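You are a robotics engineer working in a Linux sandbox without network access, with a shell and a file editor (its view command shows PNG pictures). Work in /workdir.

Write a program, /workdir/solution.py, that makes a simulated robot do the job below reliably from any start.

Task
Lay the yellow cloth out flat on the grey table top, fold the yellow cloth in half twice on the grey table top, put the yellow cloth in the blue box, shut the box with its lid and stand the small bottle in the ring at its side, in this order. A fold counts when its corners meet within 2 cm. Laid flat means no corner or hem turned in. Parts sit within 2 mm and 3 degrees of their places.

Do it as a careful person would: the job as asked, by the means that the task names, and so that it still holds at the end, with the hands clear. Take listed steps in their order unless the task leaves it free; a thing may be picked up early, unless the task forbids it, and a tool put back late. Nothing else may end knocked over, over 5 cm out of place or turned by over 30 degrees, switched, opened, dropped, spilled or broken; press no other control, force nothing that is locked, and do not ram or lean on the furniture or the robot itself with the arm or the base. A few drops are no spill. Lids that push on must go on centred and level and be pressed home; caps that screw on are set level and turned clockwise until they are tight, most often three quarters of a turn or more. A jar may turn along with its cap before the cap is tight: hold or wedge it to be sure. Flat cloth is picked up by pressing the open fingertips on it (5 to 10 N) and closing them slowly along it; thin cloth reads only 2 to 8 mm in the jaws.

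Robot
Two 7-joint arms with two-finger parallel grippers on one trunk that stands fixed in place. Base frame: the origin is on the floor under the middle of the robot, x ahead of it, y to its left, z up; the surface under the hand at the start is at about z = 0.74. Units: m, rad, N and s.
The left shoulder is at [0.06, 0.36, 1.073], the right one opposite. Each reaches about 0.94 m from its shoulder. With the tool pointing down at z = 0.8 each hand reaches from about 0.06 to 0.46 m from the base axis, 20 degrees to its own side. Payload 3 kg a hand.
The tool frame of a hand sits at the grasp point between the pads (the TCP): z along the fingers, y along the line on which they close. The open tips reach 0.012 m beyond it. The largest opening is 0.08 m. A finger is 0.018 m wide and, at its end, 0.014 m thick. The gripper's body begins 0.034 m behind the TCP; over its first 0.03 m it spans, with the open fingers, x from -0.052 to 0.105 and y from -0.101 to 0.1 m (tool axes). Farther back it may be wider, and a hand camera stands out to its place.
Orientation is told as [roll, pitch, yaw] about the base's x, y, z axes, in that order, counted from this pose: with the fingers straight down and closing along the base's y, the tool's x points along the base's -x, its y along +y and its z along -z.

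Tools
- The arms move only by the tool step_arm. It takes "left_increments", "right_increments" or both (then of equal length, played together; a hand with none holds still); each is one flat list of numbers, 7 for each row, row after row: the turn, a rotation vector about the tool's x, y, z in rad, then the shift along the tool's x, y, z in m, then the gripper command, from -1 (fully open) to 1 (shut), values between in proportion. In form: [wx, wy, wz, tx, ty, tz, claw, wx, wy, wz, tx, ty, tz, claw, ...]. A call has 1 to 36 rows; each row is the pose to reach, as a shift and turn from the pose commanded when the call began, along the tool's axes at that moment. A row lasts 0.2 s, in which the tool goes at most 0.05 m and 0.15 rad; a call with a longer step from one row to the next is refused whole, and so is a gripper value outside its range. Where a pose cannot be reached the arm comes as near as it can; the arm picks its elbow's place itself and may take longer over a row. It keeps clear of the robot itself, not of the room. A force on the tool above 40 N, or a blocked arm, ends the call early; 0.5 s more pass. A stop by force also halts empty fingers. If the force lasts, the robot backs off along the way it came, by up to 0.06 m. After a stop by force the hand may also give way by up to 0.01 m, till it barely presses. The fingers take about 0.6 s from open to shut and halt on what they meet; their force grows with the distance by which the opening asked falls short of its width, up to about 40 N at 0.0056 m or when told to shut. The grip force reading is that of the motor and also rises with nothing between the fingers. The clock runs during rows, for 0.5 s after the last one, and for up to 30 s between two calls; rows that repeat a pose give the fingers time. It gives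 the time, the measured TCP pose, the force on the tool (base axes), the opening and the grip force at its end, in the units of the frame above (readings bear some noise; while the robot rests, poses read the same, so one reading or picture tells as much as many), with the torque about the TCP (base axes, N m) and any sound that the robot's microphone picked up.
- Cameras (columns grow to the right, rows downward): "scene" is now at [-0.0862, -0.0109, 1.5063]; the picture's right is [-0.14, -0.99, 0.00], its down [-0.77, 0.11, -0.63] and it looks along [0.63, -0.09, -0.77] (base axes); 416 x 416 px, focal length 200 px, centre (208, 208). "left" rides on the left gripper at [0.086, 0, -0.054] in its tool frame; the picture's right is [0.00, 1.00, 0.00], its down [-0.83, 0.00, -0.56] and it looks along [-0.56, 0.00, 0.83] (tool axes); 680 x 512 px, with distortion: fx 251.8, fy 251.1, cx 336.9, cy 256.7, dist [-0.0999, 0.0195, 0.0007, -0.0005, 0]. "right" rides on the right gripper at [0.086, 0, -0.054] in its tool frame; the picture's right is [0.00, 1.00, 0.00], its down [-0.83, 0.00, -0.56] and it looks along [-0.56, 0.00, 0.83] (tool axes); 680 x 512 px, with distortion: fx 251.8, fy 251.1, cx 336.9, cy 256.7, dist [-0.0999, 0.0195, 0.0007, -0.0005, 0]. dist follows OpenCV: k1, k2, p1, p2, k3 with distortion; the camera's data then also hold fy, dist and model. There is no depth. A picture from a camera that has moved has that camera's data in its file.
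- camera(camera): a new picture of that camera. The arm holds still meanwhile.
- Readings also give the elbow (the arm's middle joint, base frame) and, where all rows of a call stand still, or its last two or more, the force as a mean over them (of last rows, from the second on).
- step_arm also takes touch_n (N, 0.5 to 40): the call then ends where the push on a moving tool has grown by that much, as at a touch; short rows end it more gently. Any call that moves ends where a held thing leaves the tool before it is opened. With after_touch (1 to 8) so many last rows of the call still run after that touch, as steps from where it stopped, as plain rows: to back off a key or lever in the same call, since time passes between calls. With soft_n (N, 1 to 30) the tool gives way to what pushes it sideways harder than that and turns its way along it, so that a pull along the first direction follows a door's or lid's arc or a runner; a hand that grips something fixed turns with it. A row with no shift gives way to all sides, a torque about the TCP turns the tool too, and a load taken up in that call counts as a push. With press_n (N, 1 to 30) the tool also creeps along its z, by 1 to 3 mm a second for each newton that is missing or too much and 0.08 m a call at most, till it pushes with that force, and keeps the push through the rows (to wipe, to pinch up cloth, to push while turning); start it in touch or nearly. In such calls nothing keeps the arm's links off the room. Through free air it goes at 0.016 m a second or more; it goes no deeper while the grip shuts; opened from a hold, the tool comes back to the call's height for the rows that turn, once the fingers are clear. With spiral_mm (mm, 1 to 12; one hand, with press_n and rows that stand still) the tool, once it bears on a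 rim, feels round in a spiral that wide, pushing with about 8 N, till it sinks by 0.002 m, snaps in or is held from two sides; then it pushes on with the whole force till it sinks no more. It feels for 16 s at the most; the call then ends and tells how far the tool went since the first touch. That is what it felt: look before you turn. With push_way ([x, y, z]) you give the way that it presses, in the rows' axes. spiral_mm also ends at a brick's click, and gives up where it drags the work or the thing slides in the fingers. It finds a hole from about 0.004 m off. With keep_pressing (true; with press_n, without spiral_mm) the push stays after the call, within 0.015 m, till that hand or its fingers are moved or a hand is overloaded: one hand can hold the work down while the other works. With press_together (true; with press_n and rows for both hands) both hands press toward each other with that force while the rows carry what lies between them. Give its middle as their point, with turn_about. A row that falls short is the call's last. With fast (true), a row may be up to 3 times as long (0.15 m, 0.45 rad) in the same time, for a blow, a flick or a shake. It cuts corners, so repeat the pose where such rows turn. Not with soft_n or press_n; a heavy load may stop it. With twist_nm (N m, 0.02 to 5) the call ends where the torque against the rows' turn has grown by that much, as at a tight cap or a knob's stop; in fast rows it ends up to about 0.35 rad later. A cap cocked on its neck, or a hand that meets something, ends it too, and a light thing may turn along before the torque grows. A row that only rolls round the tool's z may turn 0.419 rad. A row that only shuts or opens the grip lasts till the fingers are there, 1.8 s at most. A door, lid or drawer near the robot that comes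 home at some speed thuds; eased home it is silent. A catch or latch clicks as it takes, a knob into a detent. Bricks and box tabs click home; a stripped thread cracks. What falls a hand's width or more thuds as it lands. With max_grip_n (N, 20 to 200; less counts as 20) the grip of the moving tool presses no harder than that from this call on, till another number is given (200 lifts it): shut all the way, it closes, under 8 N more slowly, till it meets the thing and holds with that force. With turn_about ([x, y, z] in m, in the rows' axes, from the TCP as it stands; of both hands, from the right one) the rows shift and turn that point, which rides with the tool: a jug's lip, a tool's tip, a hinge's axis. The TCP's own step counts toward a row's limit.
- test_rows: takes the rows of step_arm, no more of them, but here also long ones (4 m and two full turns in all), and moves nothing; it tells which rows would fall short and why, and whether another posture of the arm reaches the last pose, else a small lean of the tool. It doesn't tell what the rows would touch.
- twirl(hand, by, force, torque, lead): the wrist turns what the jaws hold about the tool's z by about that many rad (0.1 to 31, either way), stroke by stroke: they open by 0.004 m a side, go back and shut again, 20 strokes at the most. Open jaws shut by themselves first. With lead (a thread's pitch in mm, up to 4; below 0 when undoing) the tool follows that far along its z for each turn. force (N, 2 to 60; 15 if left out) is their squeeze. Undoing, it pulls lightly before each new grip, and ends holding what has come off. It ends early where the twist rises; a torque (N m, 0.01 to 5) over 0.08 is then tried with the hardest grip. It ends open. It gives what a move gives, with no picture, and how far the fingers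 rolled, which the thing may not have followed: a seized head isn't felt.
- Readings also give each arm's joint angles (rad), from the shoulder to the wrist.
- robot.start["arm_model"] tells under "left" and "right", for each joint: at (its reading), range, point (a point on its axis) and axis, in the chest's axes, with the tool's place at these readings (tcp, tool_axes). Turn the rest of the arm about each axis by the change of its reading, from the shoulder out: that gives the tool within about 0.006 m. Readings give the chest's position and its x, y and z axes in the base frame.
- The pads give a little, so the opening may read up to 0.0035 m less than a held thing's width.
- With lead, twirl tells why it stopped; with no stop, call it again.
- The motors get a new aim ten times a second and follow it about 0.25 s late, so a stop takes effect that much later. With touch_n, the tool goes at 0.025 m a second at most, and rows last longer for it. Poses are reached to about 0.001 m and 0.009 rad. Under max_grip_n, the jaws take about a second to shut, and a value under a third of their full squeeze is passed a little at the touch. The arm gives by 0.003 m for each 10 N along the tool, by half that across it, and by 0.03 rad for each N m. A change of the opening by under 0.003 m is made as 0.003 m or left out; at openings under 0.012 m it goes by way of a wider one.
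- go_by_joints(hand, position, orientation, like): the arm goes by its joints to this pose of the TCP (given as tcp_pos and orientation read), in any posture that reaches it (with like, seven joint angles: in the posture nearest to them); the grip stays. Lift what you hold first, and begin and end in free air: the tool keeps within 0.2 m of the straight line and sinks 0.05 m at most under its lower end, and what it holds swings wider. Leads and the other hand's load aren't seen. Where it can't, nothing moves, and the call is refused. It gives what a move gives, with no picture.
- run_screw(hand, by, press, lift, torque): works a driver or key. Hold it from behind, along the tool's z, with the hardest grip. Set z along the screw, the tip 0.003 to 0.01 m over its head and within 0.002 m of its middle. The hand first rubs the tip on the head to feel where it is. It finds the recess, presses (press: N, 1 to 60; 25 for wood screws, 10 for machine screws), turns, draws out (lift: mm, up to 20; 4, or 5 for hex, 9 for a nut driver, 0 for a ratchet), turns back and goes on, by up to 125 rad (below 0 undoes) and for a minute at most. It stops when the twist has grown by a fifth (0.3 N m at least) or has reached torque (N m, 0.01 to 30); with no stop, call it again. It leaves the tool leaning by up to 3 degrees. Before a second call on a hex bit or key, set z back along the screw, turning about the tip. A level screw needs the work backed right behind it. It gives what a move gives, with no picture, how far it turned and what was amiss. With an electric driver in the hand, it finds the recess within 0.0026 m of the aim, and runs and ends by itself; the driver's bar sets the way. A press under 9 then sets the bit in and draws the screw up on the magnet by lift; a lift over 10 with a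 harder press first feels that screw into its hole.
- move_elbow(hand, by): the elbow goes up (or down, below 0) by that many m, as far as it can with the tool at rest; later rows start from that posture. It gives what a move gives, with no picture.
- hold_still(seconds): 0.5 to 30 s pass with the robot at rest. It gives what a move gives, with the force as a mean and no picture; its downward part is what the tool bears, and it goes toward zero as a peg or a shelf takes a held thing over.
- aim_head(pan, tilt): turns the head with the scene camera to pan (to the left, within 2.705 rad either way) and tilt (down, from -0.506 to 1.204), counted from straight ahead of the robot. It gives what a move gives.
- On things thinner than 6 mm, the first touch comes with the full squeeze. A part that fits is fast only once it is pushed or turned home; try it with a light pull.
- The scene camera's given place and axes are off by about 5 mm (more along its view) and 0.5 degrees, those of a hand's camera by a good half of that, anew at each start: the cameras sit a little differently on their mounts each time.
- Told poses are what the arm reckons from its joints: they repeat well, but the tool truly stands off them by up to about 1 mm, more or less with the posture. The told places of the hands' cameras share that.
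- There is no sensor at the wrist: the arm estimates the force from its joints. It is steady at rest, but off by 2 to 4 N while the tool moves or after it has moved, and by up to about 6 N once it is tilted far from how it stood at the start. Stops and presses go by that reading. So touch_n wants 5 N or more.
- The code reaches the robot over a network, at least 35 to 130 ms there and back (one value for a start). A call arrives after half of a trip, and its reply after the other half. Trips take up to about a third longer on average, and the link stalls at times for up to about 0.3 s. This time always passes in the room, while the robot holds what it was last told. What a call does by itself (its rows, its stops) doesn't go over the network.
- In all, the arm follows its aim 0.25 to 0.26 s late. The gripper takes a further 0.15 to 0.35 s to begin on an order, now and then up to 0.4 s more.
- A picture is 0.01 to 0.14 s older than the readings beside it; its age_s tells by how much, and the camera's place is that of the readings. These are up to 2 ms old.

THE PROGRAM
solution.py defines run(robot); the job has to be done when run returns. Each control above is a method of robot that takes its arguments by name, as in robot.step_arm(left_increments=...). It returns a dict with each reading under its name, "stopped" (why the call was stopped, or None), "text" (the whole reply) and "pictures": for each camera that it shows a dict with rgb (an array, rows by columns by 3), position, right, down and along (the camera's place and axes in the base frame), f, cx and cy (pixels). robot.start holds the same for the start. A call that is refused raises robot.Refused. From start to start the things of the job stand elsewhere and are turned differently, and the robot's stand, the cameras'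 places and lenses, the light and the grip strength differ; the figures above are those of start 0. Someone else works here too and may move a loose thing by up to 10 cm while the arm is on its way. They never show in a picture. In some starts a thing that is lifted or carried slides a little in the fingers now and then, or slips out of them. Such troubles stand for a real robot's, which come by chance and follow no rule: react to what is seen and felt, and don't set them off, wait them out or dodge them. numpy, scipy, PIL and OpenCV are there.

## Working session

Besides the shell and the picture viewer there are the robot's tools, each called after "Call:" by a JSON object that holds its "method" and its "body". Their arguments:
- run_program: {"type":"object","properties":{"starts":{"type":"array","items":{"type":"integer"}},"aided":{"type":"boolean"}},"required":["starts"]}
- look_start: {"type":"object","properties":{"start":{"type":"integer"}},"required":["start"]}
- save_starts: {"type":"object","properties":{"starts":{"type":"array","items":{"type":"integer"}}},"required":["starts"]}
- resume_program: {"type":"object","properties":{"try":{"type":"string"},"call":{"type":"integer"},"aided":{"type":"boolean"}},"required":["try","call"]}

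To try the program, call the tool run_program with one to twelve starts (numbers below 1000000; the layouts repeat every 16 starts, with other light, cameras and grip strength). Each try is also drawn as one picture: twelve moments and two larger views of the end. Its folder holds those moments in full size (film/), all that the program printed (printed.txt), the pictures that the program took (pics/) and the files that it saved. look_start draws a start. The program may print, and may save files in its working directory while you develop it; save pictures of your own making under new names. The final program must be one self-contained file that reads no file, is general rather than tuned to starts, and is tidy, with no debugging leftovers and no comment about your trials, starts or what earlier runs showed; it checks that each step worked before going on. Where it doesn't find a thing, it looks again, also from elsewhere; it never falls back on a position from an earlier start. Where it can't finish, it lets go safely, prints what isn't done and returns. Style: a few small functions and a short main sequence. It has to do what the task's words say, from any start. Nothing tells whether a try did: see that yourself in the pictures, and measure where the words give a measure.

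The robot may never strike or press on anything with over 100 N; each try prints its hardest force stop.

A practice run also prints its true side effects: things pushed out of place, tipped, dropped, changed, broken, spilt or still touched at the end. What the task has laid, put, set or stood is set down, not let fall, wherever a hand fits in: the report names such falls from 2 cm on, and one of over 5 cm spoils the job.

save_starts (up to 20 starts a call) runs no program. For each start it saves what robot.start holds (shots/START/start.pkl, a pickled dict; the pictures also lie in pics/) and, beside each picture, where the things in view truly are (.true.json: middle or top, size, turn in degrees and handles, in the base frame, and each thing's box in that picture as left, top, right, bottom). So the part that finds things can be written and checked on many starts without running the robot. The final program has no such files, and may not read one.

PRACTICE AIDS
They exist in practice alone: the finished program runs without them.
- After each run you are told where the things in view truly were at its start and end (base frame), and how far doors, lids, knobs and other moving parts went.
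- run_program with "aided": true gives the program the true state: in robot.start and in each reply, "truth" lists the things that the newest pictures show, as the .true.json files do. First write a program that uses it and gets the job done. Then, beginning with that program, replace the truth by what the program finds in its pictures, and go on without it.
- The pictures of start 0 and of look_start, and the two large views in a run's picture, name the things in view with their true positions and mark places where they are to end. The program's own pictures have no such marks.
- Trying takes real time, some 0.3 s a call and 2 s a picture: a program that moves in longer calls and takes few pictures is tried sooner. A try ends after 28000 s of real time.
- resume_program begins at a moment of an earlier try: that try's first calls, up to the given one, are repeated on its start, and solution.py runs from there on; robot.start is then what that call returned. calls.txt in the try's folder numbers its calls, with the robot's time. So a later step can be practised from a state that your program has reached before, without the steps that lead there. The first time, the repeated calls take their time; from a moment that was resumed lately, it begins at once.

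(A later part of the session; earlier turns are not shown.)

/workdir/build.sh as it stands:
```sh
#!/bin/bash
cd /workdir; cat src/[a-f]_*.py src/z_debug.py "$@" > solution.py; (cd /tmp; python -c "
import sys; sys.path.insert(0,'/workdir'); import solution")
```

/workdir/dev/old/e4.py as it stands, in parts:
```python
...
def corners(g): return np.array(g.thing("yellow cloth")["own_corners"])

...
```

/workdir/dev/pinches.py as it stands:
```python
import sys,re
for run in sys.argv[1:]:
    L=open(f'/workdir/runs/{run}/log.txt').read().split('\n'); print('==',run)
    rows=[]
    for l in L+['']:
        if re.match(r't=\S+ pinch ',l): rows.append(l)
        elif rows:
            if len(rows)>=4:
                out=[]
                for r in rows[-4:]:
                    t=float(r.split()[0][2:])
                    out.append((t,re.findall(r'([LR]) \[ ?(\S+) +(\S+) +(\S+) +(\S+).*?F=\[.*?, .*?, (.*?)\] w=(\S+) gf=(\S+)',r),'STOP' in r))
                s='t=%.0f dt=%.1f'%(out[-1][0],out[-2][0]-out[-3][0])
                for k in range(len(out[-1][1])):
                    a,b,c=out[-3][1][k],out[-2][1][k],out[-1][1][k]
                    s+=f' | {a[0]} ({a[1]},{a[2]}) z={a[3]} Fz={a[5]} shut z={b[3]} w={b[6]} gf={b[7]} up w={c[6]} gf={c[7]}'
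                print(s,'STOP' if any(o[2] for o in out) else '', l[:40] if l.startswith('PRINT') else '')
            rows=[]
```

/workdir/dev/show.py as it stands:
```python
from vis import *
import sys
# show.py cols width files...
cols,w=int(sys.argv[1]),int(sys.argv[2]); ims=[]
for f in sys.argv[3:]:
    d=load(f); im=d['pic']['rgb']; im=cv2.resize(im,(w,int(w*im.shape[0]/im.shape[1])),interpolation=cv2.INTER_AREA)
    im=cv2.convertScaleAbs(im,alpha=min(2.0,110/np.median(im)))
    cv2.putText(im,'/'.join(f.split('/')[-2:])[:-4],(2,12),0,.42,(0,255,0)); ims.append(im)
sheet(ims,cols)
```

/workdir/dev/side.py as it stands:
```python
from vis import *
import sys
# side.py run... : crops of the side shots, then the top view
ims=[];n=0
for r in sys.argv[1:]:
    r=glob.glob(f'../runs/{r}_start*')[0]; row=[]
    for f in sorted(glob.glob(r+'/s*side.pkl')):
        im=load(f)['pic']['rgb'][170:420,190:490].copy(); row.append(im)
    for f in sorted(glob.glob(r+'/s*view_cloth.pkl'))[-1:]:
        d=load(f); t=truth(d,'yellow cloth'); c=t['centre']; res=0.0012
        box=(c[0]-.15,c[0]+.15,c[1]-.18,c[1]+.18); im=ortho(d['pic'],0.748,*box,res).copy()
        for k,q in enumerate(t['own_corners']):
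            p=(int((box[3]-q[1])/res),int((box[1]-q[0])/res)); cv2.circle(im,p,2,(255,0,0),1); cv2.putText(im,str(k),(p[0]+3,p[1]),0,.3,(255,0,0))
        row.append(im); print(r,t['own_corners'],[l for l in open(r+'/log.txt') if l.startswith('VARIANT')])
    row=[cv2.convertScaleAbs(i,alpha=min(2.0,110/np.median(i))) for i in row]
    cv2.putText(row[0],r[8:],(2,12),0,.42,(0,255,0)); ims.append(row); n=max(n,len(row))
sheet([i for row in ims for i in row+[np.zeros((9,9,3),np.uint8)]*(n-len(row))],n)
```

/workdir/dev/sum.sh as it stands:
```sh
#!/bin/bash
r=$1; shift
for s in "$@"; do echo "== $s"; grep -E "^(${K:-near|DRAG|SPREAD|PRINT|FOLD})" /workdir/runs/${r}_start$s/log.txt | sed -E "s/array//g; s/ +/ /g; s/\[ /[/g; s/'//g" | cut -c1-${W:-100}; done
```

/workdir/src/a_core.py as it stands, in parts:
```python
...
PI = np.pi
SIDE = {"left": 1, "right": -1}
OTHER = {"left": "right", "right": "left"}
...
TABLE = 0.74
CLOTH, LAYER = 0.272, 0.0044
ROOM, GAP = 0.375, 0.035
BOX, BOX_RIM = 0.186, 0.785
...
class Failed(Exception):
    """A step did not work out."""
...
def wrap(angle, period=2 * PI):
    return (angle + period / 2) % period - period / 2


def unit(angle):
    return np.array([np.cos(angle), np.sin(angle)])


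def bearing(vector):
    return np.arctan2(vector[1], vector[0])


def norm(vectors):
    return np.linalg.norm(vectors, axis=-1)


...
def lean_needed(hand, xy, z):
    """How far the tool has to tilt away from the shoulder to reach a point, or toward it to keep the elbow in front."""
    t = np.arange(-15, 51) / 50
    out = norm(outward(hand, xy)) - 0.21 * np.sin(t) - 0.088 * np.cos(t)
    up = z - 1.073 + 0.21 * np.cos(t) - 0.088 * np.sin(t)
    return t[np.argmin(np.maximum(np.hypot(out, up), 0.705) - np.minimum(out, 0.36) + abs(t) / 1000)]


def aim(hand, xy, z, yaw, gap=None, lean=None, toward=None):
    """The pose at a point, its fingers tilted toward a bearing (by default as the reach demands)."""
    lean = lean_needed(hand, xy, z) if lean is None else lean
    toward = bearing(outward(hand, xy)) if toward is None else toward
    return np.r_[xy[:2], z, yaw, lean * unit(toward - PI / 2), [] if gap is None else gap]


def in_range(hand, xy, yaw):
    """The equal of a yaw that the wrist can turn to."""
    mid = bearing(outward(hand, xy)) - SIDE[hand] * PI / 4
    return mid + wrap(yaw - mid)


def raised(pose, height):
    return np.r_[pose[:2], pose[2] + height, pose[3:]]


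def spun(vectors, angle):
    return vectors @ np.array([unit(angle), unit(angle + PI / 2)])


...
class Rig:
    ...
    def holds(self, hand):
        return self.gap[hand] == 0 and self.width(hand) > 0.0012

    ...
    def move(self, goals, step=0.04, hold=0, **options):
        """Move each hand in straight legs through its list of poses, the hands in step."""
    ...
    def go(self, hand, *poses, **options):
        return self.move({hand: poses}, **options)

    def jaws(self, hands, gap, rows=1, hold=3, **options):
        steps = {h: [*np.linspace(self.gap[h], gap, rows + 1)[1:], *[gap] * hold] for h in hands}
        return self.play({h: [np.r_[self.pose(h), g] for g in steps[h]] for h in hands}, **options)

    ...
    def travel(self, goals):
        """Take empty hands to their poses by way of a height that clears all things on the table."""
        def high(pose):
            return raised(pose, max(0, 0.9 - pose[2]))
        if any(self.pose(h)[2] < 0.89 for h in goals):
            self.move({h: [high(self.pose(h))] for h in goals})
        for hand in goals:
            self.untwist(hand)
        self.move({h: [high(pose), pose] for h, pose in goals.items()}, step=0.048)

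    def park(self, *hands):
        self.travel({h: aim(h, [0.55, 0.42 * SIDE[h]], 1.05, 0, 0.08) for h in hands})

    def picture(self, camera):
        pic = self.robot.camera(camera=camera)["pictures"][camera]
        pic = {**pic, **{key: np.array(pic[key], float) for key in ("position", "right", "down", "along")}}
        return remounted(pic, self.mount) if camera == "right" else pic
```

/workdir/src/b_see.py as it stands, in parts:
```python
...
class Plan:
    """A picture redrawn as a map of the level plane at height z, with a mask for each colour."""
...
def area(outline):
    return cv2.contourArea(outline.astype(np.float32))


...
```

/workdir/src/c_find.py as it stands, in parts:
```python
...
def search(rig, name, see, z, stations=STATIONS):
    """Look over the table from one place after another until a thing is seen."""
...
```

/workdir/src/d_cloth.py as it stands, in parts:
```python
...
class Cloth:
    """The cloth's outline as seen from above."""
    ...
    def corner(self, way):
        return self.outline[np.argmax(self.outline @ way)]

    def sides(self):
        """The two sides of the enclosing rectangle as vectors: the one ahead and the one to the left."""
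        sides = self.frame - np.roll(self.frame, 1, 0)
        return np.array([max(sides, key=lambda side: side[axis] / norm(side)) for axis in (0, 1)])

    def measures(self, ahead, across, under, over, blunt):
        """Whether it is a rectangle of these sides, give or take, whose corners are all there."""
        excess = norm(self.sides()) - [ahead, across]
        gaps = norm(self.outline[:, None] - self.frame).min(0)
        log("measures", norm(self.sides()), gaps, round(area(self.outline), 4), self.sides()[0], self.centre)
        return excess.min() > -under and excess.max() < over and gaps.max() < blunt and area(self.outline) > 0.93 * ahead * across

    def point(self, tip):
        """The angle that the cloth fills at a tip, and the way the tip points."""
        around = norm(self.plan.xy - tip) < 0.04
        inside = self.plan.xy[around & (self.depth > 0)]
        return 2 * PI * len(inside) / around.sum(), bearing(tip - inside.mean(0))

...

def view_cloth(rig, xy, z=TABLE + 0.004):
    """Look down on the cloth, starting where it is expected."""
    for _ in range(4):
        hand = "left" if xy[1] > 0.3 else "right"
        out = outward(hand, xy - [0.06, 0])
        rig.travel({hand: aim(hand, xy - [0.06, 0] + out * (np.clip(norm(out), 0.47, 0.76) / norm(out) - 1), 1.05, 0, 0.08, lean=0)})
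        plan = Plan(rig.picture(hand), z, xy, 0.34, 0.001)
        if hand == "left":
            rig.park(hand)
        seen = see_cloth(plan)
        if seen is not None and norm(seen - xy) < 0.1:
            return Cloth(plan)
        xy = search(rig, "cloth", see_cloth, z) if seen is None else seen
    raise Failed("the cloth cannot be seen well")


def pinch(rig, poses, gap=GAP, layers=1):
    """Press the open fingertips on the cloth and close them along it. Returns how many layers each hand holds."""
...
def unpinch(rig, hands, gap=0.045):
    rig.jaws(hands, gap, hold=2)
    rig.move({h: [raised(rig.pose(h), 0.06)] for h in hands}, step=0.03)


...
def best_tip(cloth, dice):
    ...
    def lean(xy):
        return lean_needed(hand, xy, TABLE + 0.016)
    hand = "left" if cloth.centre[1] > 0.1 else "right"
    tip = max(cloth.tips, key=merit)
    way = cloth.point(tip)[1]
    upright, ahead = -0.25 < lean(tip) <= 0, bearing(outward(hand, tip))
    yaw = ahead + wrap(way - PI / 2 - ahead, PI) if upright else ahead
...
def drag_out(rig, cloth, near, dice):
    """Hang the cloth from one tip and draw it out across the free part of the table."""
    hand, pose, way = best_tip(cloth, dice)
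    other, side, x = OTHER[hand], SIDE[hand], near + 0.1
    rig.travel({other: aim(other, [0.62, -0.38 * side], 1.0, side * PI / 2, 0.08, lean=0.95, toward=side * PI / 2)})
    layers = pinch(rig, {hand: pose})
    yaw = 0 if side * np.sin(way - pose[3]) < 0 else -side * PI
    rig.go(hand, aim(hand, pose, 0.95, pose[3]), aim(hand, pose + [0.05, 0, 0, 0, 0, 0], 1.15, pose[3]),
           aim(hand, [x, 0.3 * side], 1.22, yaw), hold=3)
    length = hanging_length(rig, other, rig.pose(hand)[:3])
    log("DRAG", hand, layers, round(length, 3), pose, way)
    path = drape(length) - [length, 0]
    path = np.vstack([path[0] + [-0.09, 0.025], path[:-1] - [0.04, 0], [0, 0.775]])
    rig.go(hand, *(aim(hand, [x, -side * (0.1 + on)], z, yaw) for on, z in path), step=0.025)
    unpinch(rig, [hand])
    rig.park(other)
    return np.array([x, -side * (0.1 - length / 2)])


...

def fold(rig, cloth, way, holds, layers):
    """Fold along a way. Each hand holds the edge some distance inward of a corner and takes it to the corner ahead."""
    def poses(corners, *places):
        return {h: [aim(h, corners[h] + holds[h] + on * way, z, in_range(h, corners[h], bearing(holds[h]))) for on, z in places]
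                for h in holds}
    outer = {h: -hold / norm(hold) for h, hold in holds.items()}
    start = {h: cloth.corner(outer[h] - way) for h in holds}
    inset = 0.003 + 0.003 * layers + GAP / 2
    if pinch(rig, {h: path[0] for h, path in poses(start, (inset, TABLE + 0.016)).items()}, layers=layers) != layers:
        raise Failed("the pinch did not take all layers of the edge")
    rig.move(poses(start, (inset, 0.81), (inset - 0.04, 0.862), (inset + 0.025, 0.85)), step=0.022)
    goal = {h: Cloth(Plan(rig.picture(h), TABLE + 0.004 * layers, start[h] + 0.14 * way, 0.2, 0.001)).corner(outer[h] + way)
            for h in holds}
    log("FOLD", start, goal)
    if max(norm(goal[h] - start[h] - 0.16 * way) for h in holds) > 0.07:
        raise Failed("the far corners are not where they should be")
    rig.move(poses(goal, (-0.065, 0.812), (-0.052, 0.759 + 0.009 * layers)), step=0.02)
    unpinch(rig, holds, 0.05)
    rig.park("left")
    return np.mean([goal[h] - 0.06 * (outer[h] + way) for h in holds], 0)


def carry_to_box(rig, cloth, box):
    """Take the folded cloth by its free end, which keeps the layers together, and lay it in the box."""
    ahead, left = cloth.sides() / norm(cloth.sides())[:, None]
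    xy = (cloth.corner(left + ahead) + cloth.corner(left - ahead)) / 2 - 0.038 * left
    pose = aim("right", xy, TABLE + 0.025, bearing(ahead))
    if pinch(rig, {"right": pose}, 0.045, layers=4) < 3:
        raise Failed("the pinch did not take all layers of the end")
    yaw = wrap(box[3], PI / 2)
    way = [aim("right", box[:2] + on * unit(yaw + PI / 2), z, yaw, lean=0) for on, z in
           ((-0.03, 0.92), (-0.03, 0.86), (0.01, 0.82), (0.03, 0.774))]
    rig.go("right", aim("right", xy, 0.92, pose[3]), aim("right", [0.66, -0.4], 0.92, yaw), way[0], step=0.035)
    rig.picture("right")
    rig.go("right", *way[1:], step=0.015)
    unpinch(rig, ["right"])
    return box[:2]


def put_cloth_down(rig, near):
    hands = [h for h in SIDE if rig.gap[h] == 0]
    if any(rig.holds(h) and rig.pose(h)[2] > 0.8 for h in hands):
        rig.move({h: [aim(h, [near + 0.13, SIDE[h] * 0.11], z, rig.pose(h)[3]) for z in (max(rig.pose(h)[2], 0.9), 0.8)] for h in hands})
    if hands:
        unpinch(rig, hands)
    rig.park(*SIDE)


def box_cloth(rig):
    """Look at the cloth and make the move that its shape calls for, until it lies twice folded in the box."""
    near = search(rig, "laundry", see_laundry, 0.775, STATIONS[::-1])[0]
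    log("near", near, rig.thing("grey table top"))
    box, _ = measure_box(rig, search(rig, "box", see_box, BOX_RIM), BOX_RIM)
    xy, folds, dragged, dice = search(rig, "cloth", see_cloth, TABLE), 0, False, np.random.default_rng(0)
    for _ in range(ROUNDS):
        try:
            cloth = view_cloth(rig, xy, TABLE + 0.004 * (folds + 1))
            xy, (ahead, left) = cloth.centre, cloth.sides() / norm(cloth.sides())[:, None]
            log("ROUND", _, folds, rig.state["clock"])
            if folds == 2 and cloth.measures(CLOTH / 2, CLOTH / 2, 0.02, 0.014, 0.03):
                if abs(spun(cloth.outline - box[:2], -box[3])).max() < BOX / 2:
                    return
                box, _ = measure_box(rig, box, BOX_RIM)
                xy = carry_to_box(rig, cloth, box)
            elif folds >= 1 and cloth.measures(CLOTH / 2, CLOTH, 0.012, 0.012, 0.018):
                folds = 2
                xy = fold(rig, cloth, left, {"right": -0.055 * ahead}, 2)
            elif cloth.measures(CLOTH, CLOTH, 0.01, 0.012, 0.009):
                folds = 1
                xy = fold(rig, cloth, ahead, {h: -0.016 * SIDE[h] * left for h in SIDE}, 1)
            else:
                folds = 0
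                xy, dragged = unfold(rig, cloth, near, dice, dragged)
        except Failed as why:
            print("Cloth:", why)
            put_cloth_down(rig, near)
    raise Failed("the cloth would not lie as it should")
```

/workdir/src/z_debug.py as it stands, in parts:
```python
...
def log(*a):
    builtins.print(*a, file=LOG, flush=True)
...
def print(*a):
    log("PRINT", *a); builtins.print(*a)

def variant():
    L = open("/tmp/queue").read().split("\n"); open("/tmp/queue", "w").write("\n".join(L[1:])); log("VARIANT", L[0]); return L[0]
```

View /tmp/m.png

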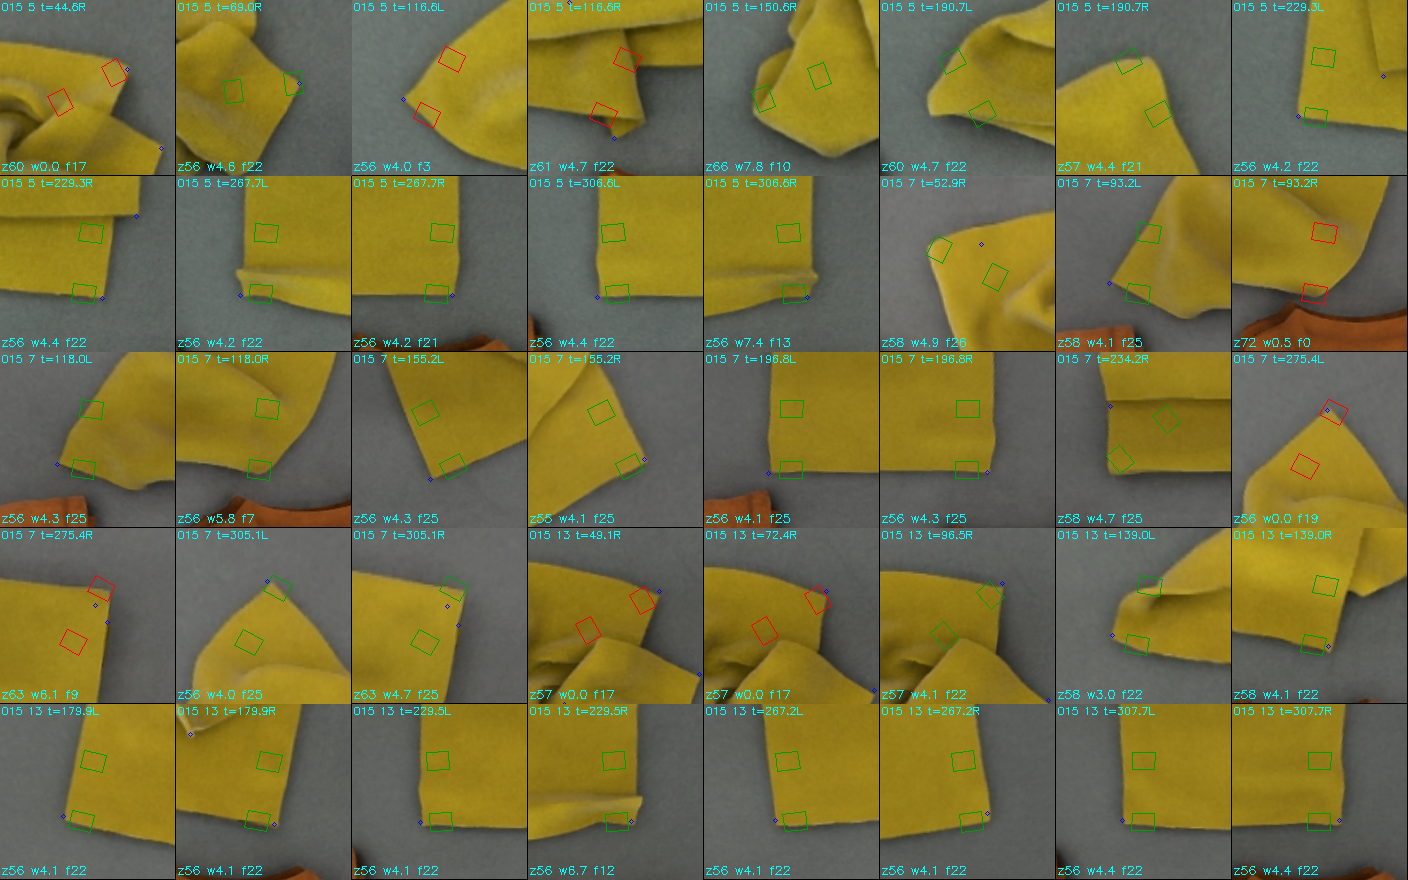

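```bash
cd /workdir && python - <<'E'
p='src/a_core.py'; s=open(p).read()
s=s.replace("ROOM, GAP = 0.375, 0.035","ROOM, GAP = 0.375, 0.03"); open(p,'w').write(s)
p='src/d_cloth.py'; s=open(p).read()
def sub(a,b,new):
    global s
    i=s.index(a); j=s.index(b,i); s=s[:i]+new+s[j:]
sub("    def measures(self","    def point(self",'''    def creases(self, margin):
        """The area of sharp changes of shade more than a margin inside the outline."""
        shade = np.log(cv2.GaussianBlur(self.plan.rgb[..., :2].sum(2, dtype=np.float32), (0, 0), 2) + 9)
        return np.sum((norm(np.dstack(np.gradient(shade))) > 0.018) & (self.depth > margin)) * self.plan.cell ** 2

    def measures(self, ahead, across, under, over, blunt):
        """Whether it is a rectangle of these sides, give or take, whose corners are all there."""
        excess = norm(self.sides()) - [ahead, across]
        gaps = norm(self.outline[:, None] - self.frame).min(0)
        log("measures", norm(self.sides()), gaps, round(area(self.outline), 4), round(self.creases(0.01) * 1e6), round(self.creases(0.018) * 1e6))
        return excess.min() > -under and excess.max() < over and gaps.max() < blunt and area(self.outline) > 0.93 * ahead * across

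''')
sub("def fold(rig","def put_cloth_down",'''def fold(rig, cloth, way, holds, layers):
    """Fold along a way. Each hand holds the edge some distance inward of a corner and takes it to the corner ahead."""
    def poses(corners, *places):
        return {h: [aim(h, corners[h] + holds[h] + on * way, z, in_range(h, corners[h], bearing(holds[h]))) for on, z in places]
                for h in holds}
    outer = {h: -hold / norm(hold) for h, hold in holds.items()}
    start = {h: cloth.corner(outer[h] - way) for h in holds}
    gap, inset, end, z = {1: (0.029, 0.019, -0.052, 0.772), 2: (0.035, 0.026, -0.053, 0.779)}[layers]
    if pinch(rig, {h: path[0] for h, path in poses(start, (inset, TABLE + 0.016)).items()}, gap, layers) < layers:
        raise Failed("the pinch did not take all layers of the edge")
    rig.move(poses(start, (inset, 0.81), (inset - 0.04, 0.862), (inset + 0.025, 0.85)), step=0.022)
    goal = {h: Cloth(Plan(rig.picture(h), TABLE + 0.004 * layers, start[h] + 0.14 * way, 0.2, 0.001)).corner(outer[h] + way)
            for h in holds}
    log("FOLD", start, goal)
    if max(norm(goal[h] - start[h] - 0.16 * way) for h in holds) > 0.07:
        raise Failed("the far corners are not where they should be")
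    rig.move(poses(goal, (end - 0.015, 0.812), (end, z)), step=0.02); rig.picture("right", "side")
    rig.jaws(holds, 0.045, hold=2); rig.picture("right", "side")
    rig.move(poses(goal, (end + 0.04, z + 0.002), (end + 0.04, z + 0.05)), step=0.02); rig.picture("right", "side")
    rig.park("left")
    return np.mean([goal[h] - 0.06 * (outer[h] + way) for h in holds], 0)


def carry_to_box(rig, cloth, box):
    """Take the folded cloth by its free end, which keeps the layers together, and lay it in the box."""
    ahead, left = cloth.sides() / norm(cloth.sides())[:, None]
    xy = (cloth.corner(left + ahead) + cloth.corner(left - ahead)) / 2 - 0.038 * left
    pose = aim("right", xy, TABLE + 0.025, bearing(ahead))
    if pinch(rig, {"right": pose}, 0.045, layers=4) < 3:
        raise Failed("the pinch did not take all layers of the end")
    yaw = wrap(box[3], PI / 2)
    way = [aim("right", box[:2] + on * unit(yaw + PI / 2), z, yaw, lean=0) for on, z in
           ((-0.03, 0.92), (-0.03, 0.86), (0.01, 0.82), (0.03, 0.774))]
    rig.go("right", aim("right", xy, 0.92, pose[3]), aim("right", [0.66, -0.4], 0.92, yaw), way[0], step=0.035)
    rig.picture("right", "side")
    rig.go("right", *way[1:], step=0.015); rig.picture("right", "side")
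    unpinch(rig, ["right"])
    return box[:2]


''')
s=s.replace("def box_cloth(rig):","def box_cloth(rig, folds=0, xy=None):").replace('''xy, folds, dragged, dice = search(rig, "cloth", see_cloth, TABLE), 0, False, np.random.default_rng(0)''','''xy, dragged, dice = search(rig, "cloth", see_cloth, TABLE) if xy is None else xy, False, np.random.default_rng(0)''')
s=s.replace("-0.016 * SIDE[h] * left","-0.014 * SIDE[h] * left")
open(p,'w').write(s)
E
cat > dev/e15.py <<'E'
OFFSET = []; ROUNDS = 3
def run(robot):
    g = Rig(robot)
    try:
        box_cloth(g, 1, np.array([0.69, 0]))
    except Failed as why:
        print(why)
E
./build.sh dev/e15.py; tail -2 runs/024_start7/calls.txt
```

```text
102 214.0 s step_arm
103 214.1 s camera
```

Call:
{"method": "resume_program", "body": {"try": "024_start7", "call": 103, "aided": true}}

```text
start 7: the program ran to its end; ended at 216 s after 1 calls; force stops 1, the hardest at 40 N; side effects: none; picture: runs/025_start7/film.png
truly, at the start (base frame, m): yellow cloth middle [0.542, -0.427, 0.755], its own corners [[0.513, -0.442, 0.743], [0.546, -0.55, 0.745], [0.654, -0.518, 0.743], [0.613, -0.342, 0.743]], 46% lying open; grey table top top [0.597, -0.203, 0.74], turned 90.0 degrees; cloth box top [0.365, -0.699, 0.744], turned -85.0 degrees; blue box middle [0.367, -0.717, 0.762], turned -85.0 degrees; blue lid middle [0.641, -0.644, 0.757], turned -12.0 degrees; small bottle middle [0.575, -0.817, 0.787], turned 84.0 degrees; folded orange t-shirt middle [0.449, -0.165, 0.771], turned -89.0 degrees; folded orange t-shirt middle [0.452, -0.16, 0.75], turned -91.0 degrees; orange t-shirt middle [0.474, 0.234, 0.766], its own corners (two of the hem, then the upper outer ends) [[0.492, 0.227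, 0.741], [0.458, 0.285, 0.741], [0.436, 0.321, 0.745], [0.54, 0.161, 0.741]], the middle of its top edge [0.474, 0.349, 0.741], 24% lying open
truly, at the end (base frame, m): yellow cloth middle [0.689, 0.002, 0.747], its own corners [[0.755, -0.132, 0.746], [0.759, -0.129, 0.756], [0.757, 0.137, 0.753], [0.751, 0.142, 0.743]], 51% lying open; grey table top top [0.597, -0.203, 0.74], turned 90.0 degrees; blue box middle [0.367, -0.717, 0.762], turned -85.0 degrees; blue lid middle [0.641, -0.644, 0.757], turned -12.0 degrees; orange t-shirt middle [0.474, 0.234, 0.766], its own corners (two of the hem, then the upper outer ends) [[0.492, 0.227, 0.741], [0.458, 0.285, 0.741], [0.436, 0.321, 0.745], [0.54, 0.161, 0.741]], the middle of its top edge [0.474, 0.349, 0.741], 24% lying open; folded orange t-shirt middle [0.441, -0.165, 0.771], turned -87.0 degrees; folded orange t-shirt middle [0.443, -0.16, 0.75], turned -89.0 degrees
stopped in row 8 (left hand): the force on the tool passed its limit at 40 N (the readings are from after the stop) (hand on the other arm)
```

```bash
cd /workdir/dev && K="meas|PRINT|FOLD|  shot .*view" W=170 ./sum.sh 025 7; python pinches.py 025_start7; python show.py 4 380 ../runs/025_start7/s*{side,view_cloth,fold}.pkl
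```

```text
== 7
PRINT stopped in row 8 (left hand): the force on the tool passed its limit at 40 N (the readings are from after the stop) (hand on the other arm)
== 025_start7
Traceback (most recent call last):
  File "/workdir/dev/show.py", line 6, in <module>
    d=load(f); im=d['pic']['rgb']; im=cv2.resize(im,(w,int(w*im.shape[0]/im.shape[1])),interpolation=cv2.INTER_AREA)
  File "/workdir/dev/vis.py", line 24, in load
    return pickle.load(open(f, "rb"))
                       ~~~~^^^^^^^^^
FileNotFoundError: [Errno 2] No such file or directory: '../runs/025_start7/s*side.pkl'
```

View /tmp/m.png

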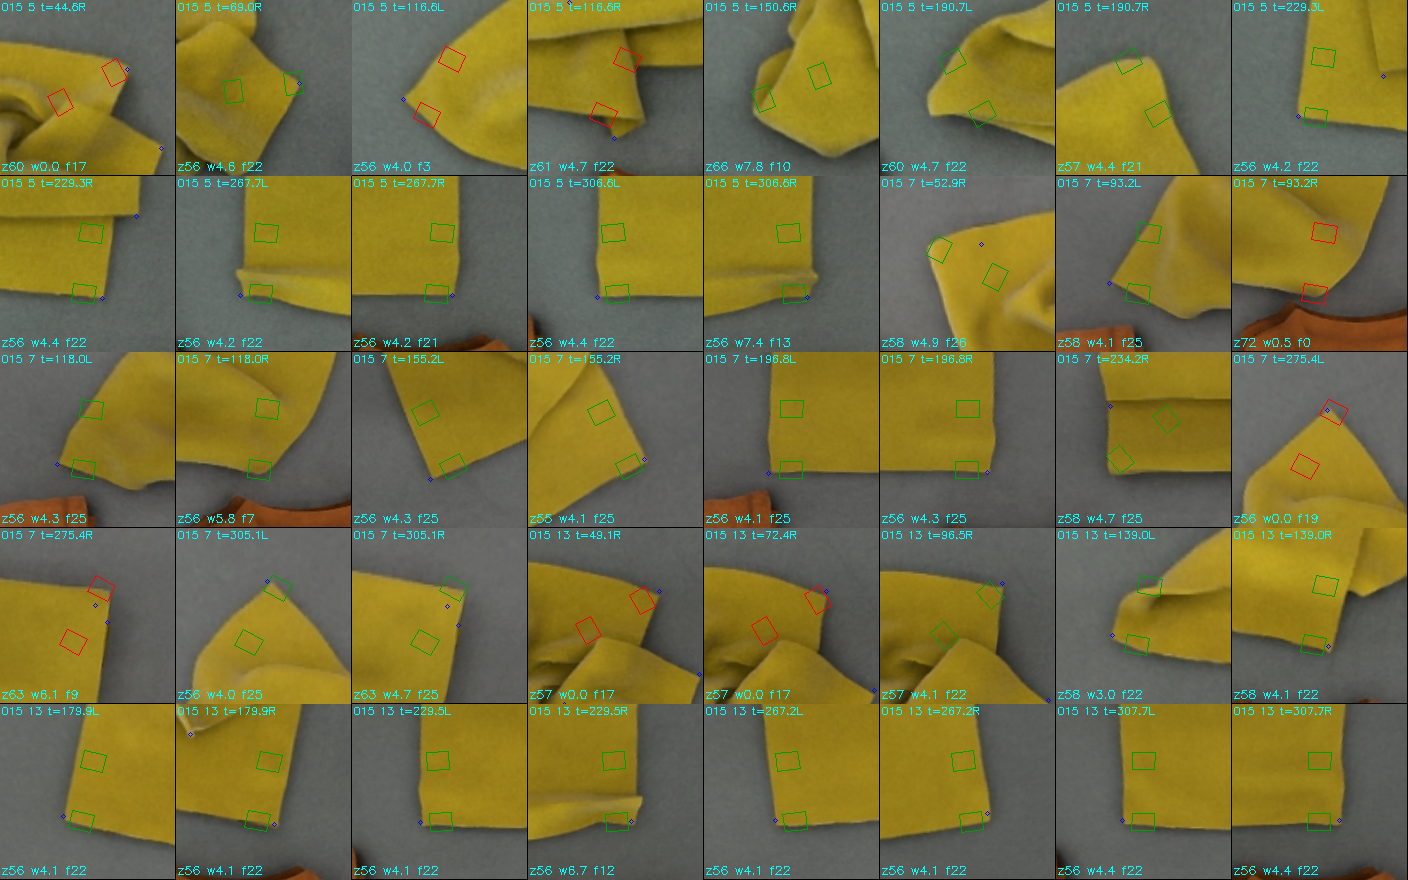

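```bash
cd /workdir && python - <<'E'
p='src/a_core.py'; s=open(p).read()
s=s.replace('''        if any(self.pose(h)[2] < 0.89 for h in goals):
''','''        for hand in set(SIDE) - set(goals):
            if SIDE[hand] * self.pose(hand)[1] < min(0.37, 0.33 + SIDE[hand] * goals[OTHER[hand]][1]):
                goals = {**goals, hand: parked(hand)}
        if any(self.pose(h)[2] < 0.89 for h in goals):
''').replace('''        self.travel({h: aim(h, [0.55, 0.42 * SIDE[h]], 1.05, 0, 0.08) for h in hands})''','''        self.travel({h: parked(h) for h in hands})''').replace('''def raised(pose''','''def parked(hand):
    return aim(hand, [0.55, 0.42 * SIDE[hand]], 1.05, 0, 0.08)


def raised(pose''').replace('''"""Take empty hands to their poses by way of a height that clears all things on the table."""''','''"""Take empty hands to their poses at a height that clears the things on the table; an idle hand makes room."""''')
open(p,'w').write(s)
p='src/d_cloth.py'; s=open(p).read()
s=s.replace('hand = "left" if xy[1] > 0.3 else "right"','hand = hand_for(xy)')
s=s.replace('''        if hand == "left":
            rig.park(hand)
''','')
s=s.replace('''def view_cloth(''','''def hand_for(xy):
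    return "left" if xy[1] > 0.1 else "right"


def view_cloth(''')
s=s.replace('''        return lean_needed(hand, xy, TABLE + 0.016)
    hand = "left" if cloth.centre[1] > 0.1 else "right"
    tip = max(cloth.tips, key=merit)
    way = cloth.point(tip)[1]
''','''        return lean_needed(hand_for(xy), xy, TABLE + 0.016)
    tip = max(cloth.tips, key=merit)
    hand, way = hand_for(tip), cloth.point(tip)[1]
''')
s=s.replace("    rig.park(other)\n","").replace('    rig.park("left")\n','')
open(p,'w').write(s)
p='src/c_find.py'; s=open(p).read()
s=s.replace('''        if hand == "left":
            rig.park(hand)
''','')
open(p,'w').write(s)
E
grep -n "park" src/*.py; ./build.sh dev/e15.py
```

```text
src/a_core.py:80:def parked(hand):
src/a_core.py:179:                goals = {**goals, hand: parked(hand)}
src/a_core.py:186:    def park(self, *hands):
src/a_core.py:187:        self.travel({h: parked(h) for h in hands})
src/d_cloth.py:245:    rig.park(*SIDE)
```

Call:
{"method": "resume_program", "body": {"try": "024_start7", "call": 103, "aided": true}}

```text
start 7: the program ran to its end; ended at 353 s after 60 calls; force stops 0; side effects: none; picture: runs/026_start7/film.png
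truly, at the start (base frame, m): yellow cloth middle [0.542, -0.427, 0.755], its own corners [[0.513, -0.442, 0.743], [0.546, -0.55, 0.745], [0.654, -0.518, 0.743], [0.613, -0.342, 0.743]], 46% lying open; grey table top top [0.597, -0.203, 0.74], turned 90.0 degrees; cloth box top [0.365, -0.699, 0.744], turned -85.0 degrees; blue box middle [0.367, -0.717, 0.762], turned -85.0 degrees; blue lid middle [0.641, -0.644, 0.757], turned -12.0 degrees; small bottle middle [0.575, -0.817, 0.787], turned 84.0 degrees; folded orange t-shirt middle [0.449, -0.165, 0.771], turned -89.0 degrees; folded orange t-shirt middle [0.452, -0.16, 0.75], turned -91.0 degrees; orange t-shirt middle [0.474, 0.234, 0.766], its own corners (two of the hem, then the upper outer ends) [[0.492, 0.227, 0.741], [0.458, 0.285, 0.741], [0.436, 0.321, 0.745], [0.54, 0.161, 0.741]], the middle of its top edge [0.474, 0.349, 0.741], 24% lying open
truly, at the end (base frame, m): yellow cloth middle [0.739, 0.011, 0.746], its own corners [[0.79, 0.138, 0.752], [0.657, 0.13, 0.743], [0.601, -0.117, 0.746], [0.798, -0.134, 0.75]], 81% lying open; grey table top top [0.597, -0.203, 0.74], turned 90.0 degrees; blue box middle [0.367, -0.717, 0.762], turned -85.0 degrees; blue lid middle [0.641, -0.644, 0.757], turned -12.0 degrees; orange t-shirt middle [0.474, 0.234, 0.766], its own corners (two of the hem, then the upper outer ends) [[0.492, 0.227, 0.741], [0.458, 0.285, 0.741], [0.436, 0.321, 0.745], [0.54, 0.161, 0.741]], the middle of its top edge [0.474, 0.349, 0.741], 24% lying open; folded orange t-shirt middle [0.441, -0.165, 0.771], turned -87.0 degrees; folded orange t-shirt middle [0.443, -0.16, 0.75], turned -89.0 degrees
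the cloth would not lie as it should
```

```bash
cd /workdir/dev && rm -f /tmp/m.png; K="meas|PRINT|FOLD|  shot .*view" W=170 ./sum.sh 026 7; python pinches.py 026_start7; python show.py 4 380 $(ls ../runs/026_start7/s*{side,view_cloth,fold}.pkl | sort)
```

```text
== 7
 shot 6 right box_cloth-view_cloth [[0.755, -0.132, 0.746], [0.759, -0.129, 0.756], [0.757, 0.137, 0.753], [0.751, 0.142, 0.743]] 0.51
measures [0.1463 0.2871] [0.0084 0.0066 0.0087 0.0073] 0.0389 0 0
measures [0.1463 0.2871] [0.0084 0.0066 0.0087 0.0073] 0.0389 0 0
 shot 8 right box_cloth-view_cloth [[0.672, 0.159, 0.745], [0.688, 0.167, 0.756], [0.565, -0.069, 0.745], [0.649, -0.033, 0.744]] 0.43
measures [0.1529 0.2805] [0.0152 0.0182 0.0326 0.026 ] 0.034 995 409
 shot 10 right box_cloth-view_cloth [[0.653, 0.139, 0.747], [0.794, 0.134, 0.749], [0.79, -0.138, 0.75], [0.642, -0.137, 0.743]] 0.76
measures [0.2164 0.2859] [0.0054 0.0024 0.0025 0.0067] 0.0595 1958 1850
PRINT the cloth would not lie as it should
== 026_start7
t=258 dt=7.2 | L (0.646,0.12) z=0.759 Fz=8.7 shut z=0.759 w=0.0077 gf=4 up w=0.0041 gf=25  
t=304 dt=6.9 | L (0.702,0.144) z=0.758 Fz=9.2 shut z=0.758 w=0.0041 gf=24 up w=0.0041 gf=24 | R (0.595,-0.066) z=0.756 Fz=7.8 shut z=0.756 w=0.0049 gf=7 up w=0.0047 gf=6  
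t=339 dt=2.2 | L (0.675,0.123) z=0.756 Fz=9.4 shut z=0.756 w=0.0032 gf=25 up w=0.0032 gf=25 | R (0.665,-0.123) z=0.755 Fz=10.0 shut z=0.756 w=0.0085 gf=18 up w=0.0083 gf=18  
ls: cannot access '../runs/026_start7/s*side.pkl': No such file or directory
ls: cannot access '../runs/026_start7/s*fold.pkl': No such file or directory
```

View /tmp/m.png

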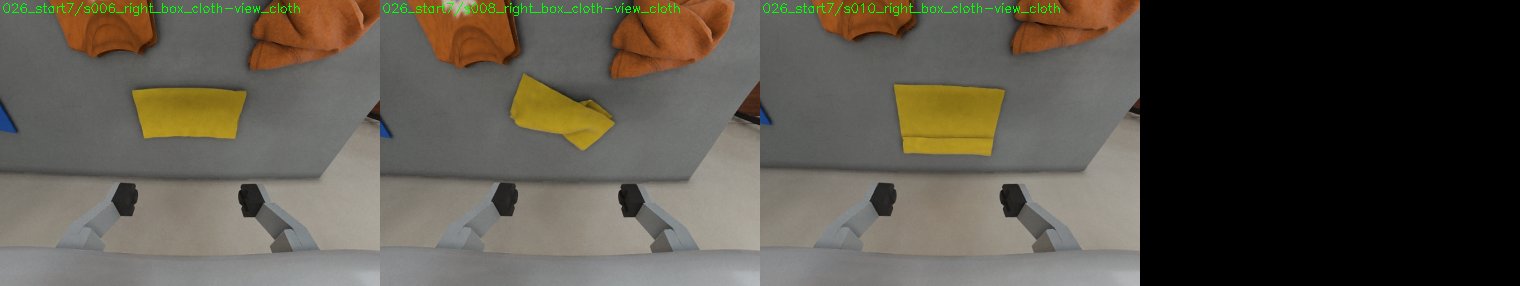

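```bash
cd /workdir && sed -i 's/CLOTH \/ 2, CLOTH \/ 2, 0.02, 0.014, 0.03/CLOTH \/ 2, CLOTH \/ 2, 0.015, 0.03, 0.03/; s/CLOTH \/ 2, CLOTH, 0.012, 0.012, 0.018/CLOTH \/ 2, CLOTH, 0.0, 0.024, 0.018/; s/CLOTH, CLOTH, 0.01, 0.012, 0.009/CLOTH, CLOTH, 0.003, 0.018, 0.01/' src/d_cloth.py; ./build.sh dev/e15.py
```

```text
(no output)
```

Call:
{"method": "resume_program", "body": {"try": "024_start7", "call": 103, "aided": true}}

```text
start 7: the program ran to its end; ended at 318 s after 55 calls; force stops 0; side effects: none; picture: runs/027_start7/film.png
truly, at the start (base frame, m): yellow cloth middle [0.542, -0.427, 0.755], its own corners [[0.513, -0.442, 0.743], [0.546, -0.55, 0.745], [0.654, -0.518, 0.743], [0.613, -0.342, 0.743]], 46% lying open; grey table top top [0.597, -0.203, 0.74], turned 90.0 degrees; cloth box top [0.365, -0.699, 0.744], turned -85.0 degrees; blue box middle [0.367, -0.717, 0.762], turned -85.0 degrees; blue lid middle [0.641, -0.644, 0.757], turned -12.0 degrees; small bottle middle [0.575, -0.817, 0.787], turned 84.0 degrees; folded orange t-shirt middle [0.449, -0.165, 0.771], turned -89.0 degrees; folded orange t-shirt middle [0.452, -0.16, 0.75], turned -91.0 degrees; orange t-shirt middle [0.474, 0.234, 0.766], its own corners (two of the hem, then the upper outer ends) [[0.492, 0.227, 0.741], [0.458, 0.285, 0.741], [0.436, 0.321, 0.745], [0.54, 0.161, 0.741]], the middle of its top edge [0.474, 0.349, 0.741], 24% lying open
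truly, at the end (base frame, m): yellow cloth middle [0.361, -0.711, 0.761], its own corners [[0.429, -0.651, 0.757], [0.428, -0.638, 0.747], [0.442, -0.666, 0.749], [0.377, -0.666, 0.747]], 26% lying open; grey table top top [0.597, -0.203, 0.74], turned 90.0 degrees; cloth box top [0.365, -0.699, 0.744], turned -85.0 degrees; blue box middle [0.367, -0.717, 0.762], turned -85.0 degrees; blue lid middle [0.641, -0.644, 0.757], turned -12.0 degrees; small bottle middle [0.575, -0.817, 0.787], turned 84.0 degrees; orange t-shirt middle [0.474, 0.234, 0.766], its own corners (two of the hem, then the upper outer ends) [[0.492, 0.227, 0.741], [0.458, 0.285, 0.741], [0.436, 0.321, 0.745], [0.54, 0.161, 0.741]], the middle of its top edge [0.474, 0.349, 0.741], 24% lying open
```

```bash
cd /workdir/dev && rm -f /tmp/m.png; K="meas|PRINT|FOLD|  shot .*view" W=170 ./sum.sh 027 7; python pinches.py 027_start7; python show.py 4 380 $(ls ../runs/027_start7/s*{side,view_cloth,fold}.pkl | sort)
```

```text
== 7
 shot 6 right box_cloth-view_cloth [[0.755, -0.132, 0.746], [0.759, -0.129, 0.756], [0.757, 0.137, 0.753], [0.751, 0.142, 0.743]] 0.51
measures [0.1457 0.2871] [0.0083 0.0062 0.0086 0.0072] 0.0389 0 0
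FOLD {right: ([0.764, -0.133])} {right: ([0.7679, 0.041 ])}
 shot 11 right box_cloth-view_cloth [[0.755, 0.055, 0.76], [0.754, 0.069, 0.75], [0.767, 0.055, 0.75], [0.76, 0.06, 0.743]] 0.26
measures [0.1514 0.1482] [0.0149 0.0057 0.0037 0.0163] 0.0204 448 11
 shot 17 right box_cloth-view_cloth [[0.429, -0.651, 0.757], [0.428, -0.638, 0.747], [0.442, -0.666, 0.749], [0.377, -0.666, 0.747]] 0.26
measures [0.1469 0.1489] [0.0178 0.0099 0.0157 0.0059] 0.0193 678 22
== 027_start7
t=254 dt=2.0 | R (0.709,-0.108) z=0.758 Fz=8.4 shut z=0.758 w=0.0088 gf=24 up w=0.0086 gf=24  
t=300 dt=3.3 | R (0.694,0.02) z=0.765 Fz=9.2 shut z=0.765 w=0.0115 gf=24 up w=0.0112 gf=23  
```

View /tmp/m.png

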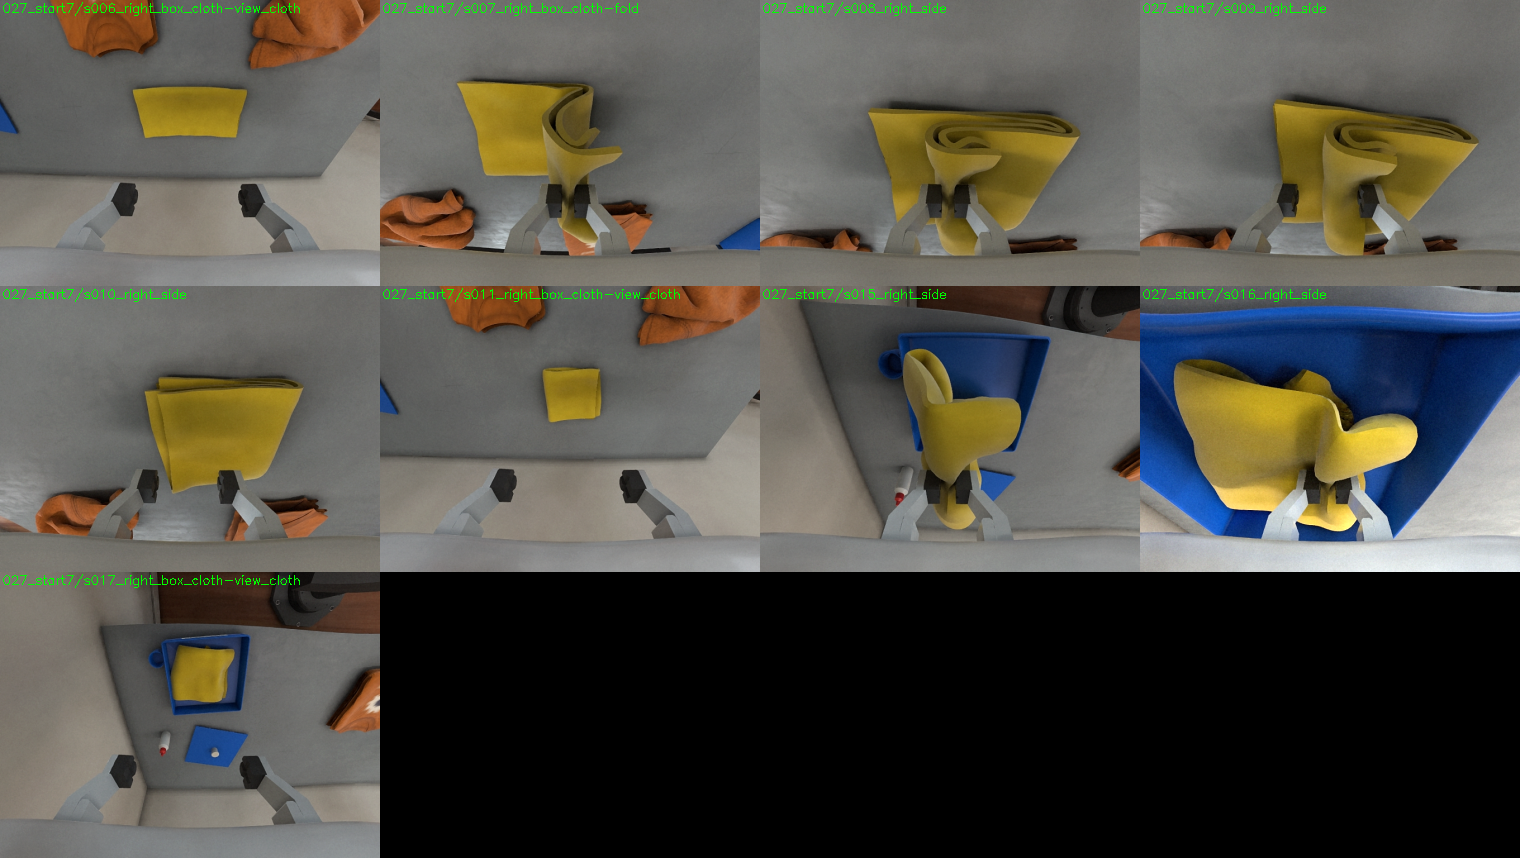

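```bash
cd /workdir && grep camera runs/027_start7/calls.txt | tail -8 | tr '\n' ';'; grep -E "^box" runs/027_start7/log.txt; cat > dev/e16.py <<'E'
OFFSET = []; ROUNDS = 3
def run(robot):
    g = Rig(robot); v = variant().split()
    g.mount = np.array([0, 0.0011, -0.0014, -0.0007, -0.0037, 0])
    gap, dx, dy, turn, lay = map(float, v)
    box = np.array([0.365, -0.701, 0.785, 0.087])
    cloth = view_cloth(g, np.array([0.69, 0]), 0.756)
    ahead, left = cloth.sides() / norm(cloth.sides())[:, None]
    xy = cloth.centre + dx * ahead + dy * left
    pose = aim("right", xy, TABLE + 0.025, bearing(ahead) + turn)
    try:
        pinch(g, {"right": pose}, gap, 4)
        yaw = box[3] + turn
        to = box[:2] + spun(np.array([dx, dy]), box[3])
        g.go("right", aim("right", xy, 0.9, pose[3]), step=0.025); g.picture("right", "side")
        g.go("right", aim("right", [0.66, -0.4], 0.9, yaw), aim("right", to, 0.9, yaw), step=0.035); g.picture("right", "side")
        g.go("right", aim("right", to, 0.775, yaw), step=0.015); g.picture("right", "side")
        if lay:
            g.jaws(["right"], 0, hold=3, press_n=lay)
            g.jaws(["right"], gap, rows=4, hold=1, press_n=lay); g.picture("right", "side")
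            g.go("right", raised(g.pose("right"), 0.07))
        else:
            unpinch(g, ["right"], gap); g.picture("right", "side")
    except Failed as why:
        print(why); unpinch(g, ["right"], gap)
    view_cloth(g, box[:2], 0.756)
E
./build.sh dev/e16.py;  printf "0.07 0 0 0 0\n0.07 0 0 -1.57 0\n0.07 0 0.018 0 0\n" > /tmp/queue; sed -i 's/\[170:420,190:490\].copy()/[30:480,60:620];im=cv2.resize(im,(300,241),interpolation=cv2.INTER_AREA)/' dev/side.py
```

```text
131 261.6 s camera;135 269.8 s camera;138 276.2 s camera;141 282.3 s camera;143 285.4 s camera;150 306.8 s camera;152 310.1 s camera;158 318.3 s camera;box [ 0.3647 -0.7005  0.785   0.0876  0.      0.    ] [-0.      0.0009 -0.0015 -0.001  -0.0034 -0.0022] 0.9249999999999999
box [ 0.3647 -0.7005  0.785   0.0864  0.      0.    ] [-0.0001 -0.0002  0.0002 -0.0004  0.0005  0.0017] 0.9306451612903225
```

Call:
{"method": "resume_program", "body": {"try": "027_start7", "call": 135, "aided": true}}

```text
start 7: the program ran to its end; ended at 308 s after 21 calls; force stops 0; side effects: none; picture: runs/028_start7/film.png
truly, at the start (base frame, m): yellow cloth middle [0.542, -0.427, 0.755], its own corners [[0.513, -0.442, 0.743], [0.546, -0.55, 0.745], [0.654, -0.518, 0.743], [0.613, -0.342, 0.743]], 46% lying open; grey table top top [0.597, -0.203, 0.74], turned 90.0 degrees; cloth box top [0.365, -0.699, 0.744], turned -85.0 degrees; blue box middle [0.367, -0.717, 0.762], turned -85.0 degrees; blue lid middle [0.641, -0.644, 0.757], turned -12.0 degrees; small bottle middle [0.575, -0.817, 0.787], turned 84.0 degrees; folded orange t-shirt middle [0.449, -0.165, 0.771], turned -89.0 degrees; folded orange t-shirt middle [0.452, -0.16, 0.75], turned -91.0 degrees; orange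 t-shirt middle [0.474, 0.234, 0.766], its own corners (two of the hem, then the upper outer ends) [[0.492, 0.227, 0.741], [0.458, 0.285, 0.741], [0.436, 0.321, 0.745], [0.54, 0.161, 0.741]], the middle of its top edge [0.474, 0.349, 0.741], 24% lying open
truly, at the end (base frame, m): yellow cloth middle [0.367, -0.699, 0.768], its own corners [[0.424, -0.652, 0.762], [0.42, -0.638, 0.747], [0.426, -0.652, 0.749], [0.423, -0.676, 0.747]], 18% lying open; grey table top top [0.597, -0.203, 0.74], turned 90.0 degrees; cloth box top [0.365, -0.699, 0.744], turned -85.0 degrees; blue box middle [0.367, -0.717, 0.762], turned -85.0 degrees; blue lid middle [0.641, -0.644, 0.757], turned -12.0 degrees; small bottle middle [0.575, -0.817, 0.787], turned 84.0 degrees; orange t-shirt middle [0.474, 0.234, 0.766], its own corners (two of the hem, then the upper outer ends) [[0.492, 0.227, 0.741], [0.458, 0.285, 0.741], [0.436, 0.321, 0.745], [0.54, 0.161, 0.741]], the middle of its top edge [0.474, 0.349, 0.741], 24% lying open
```

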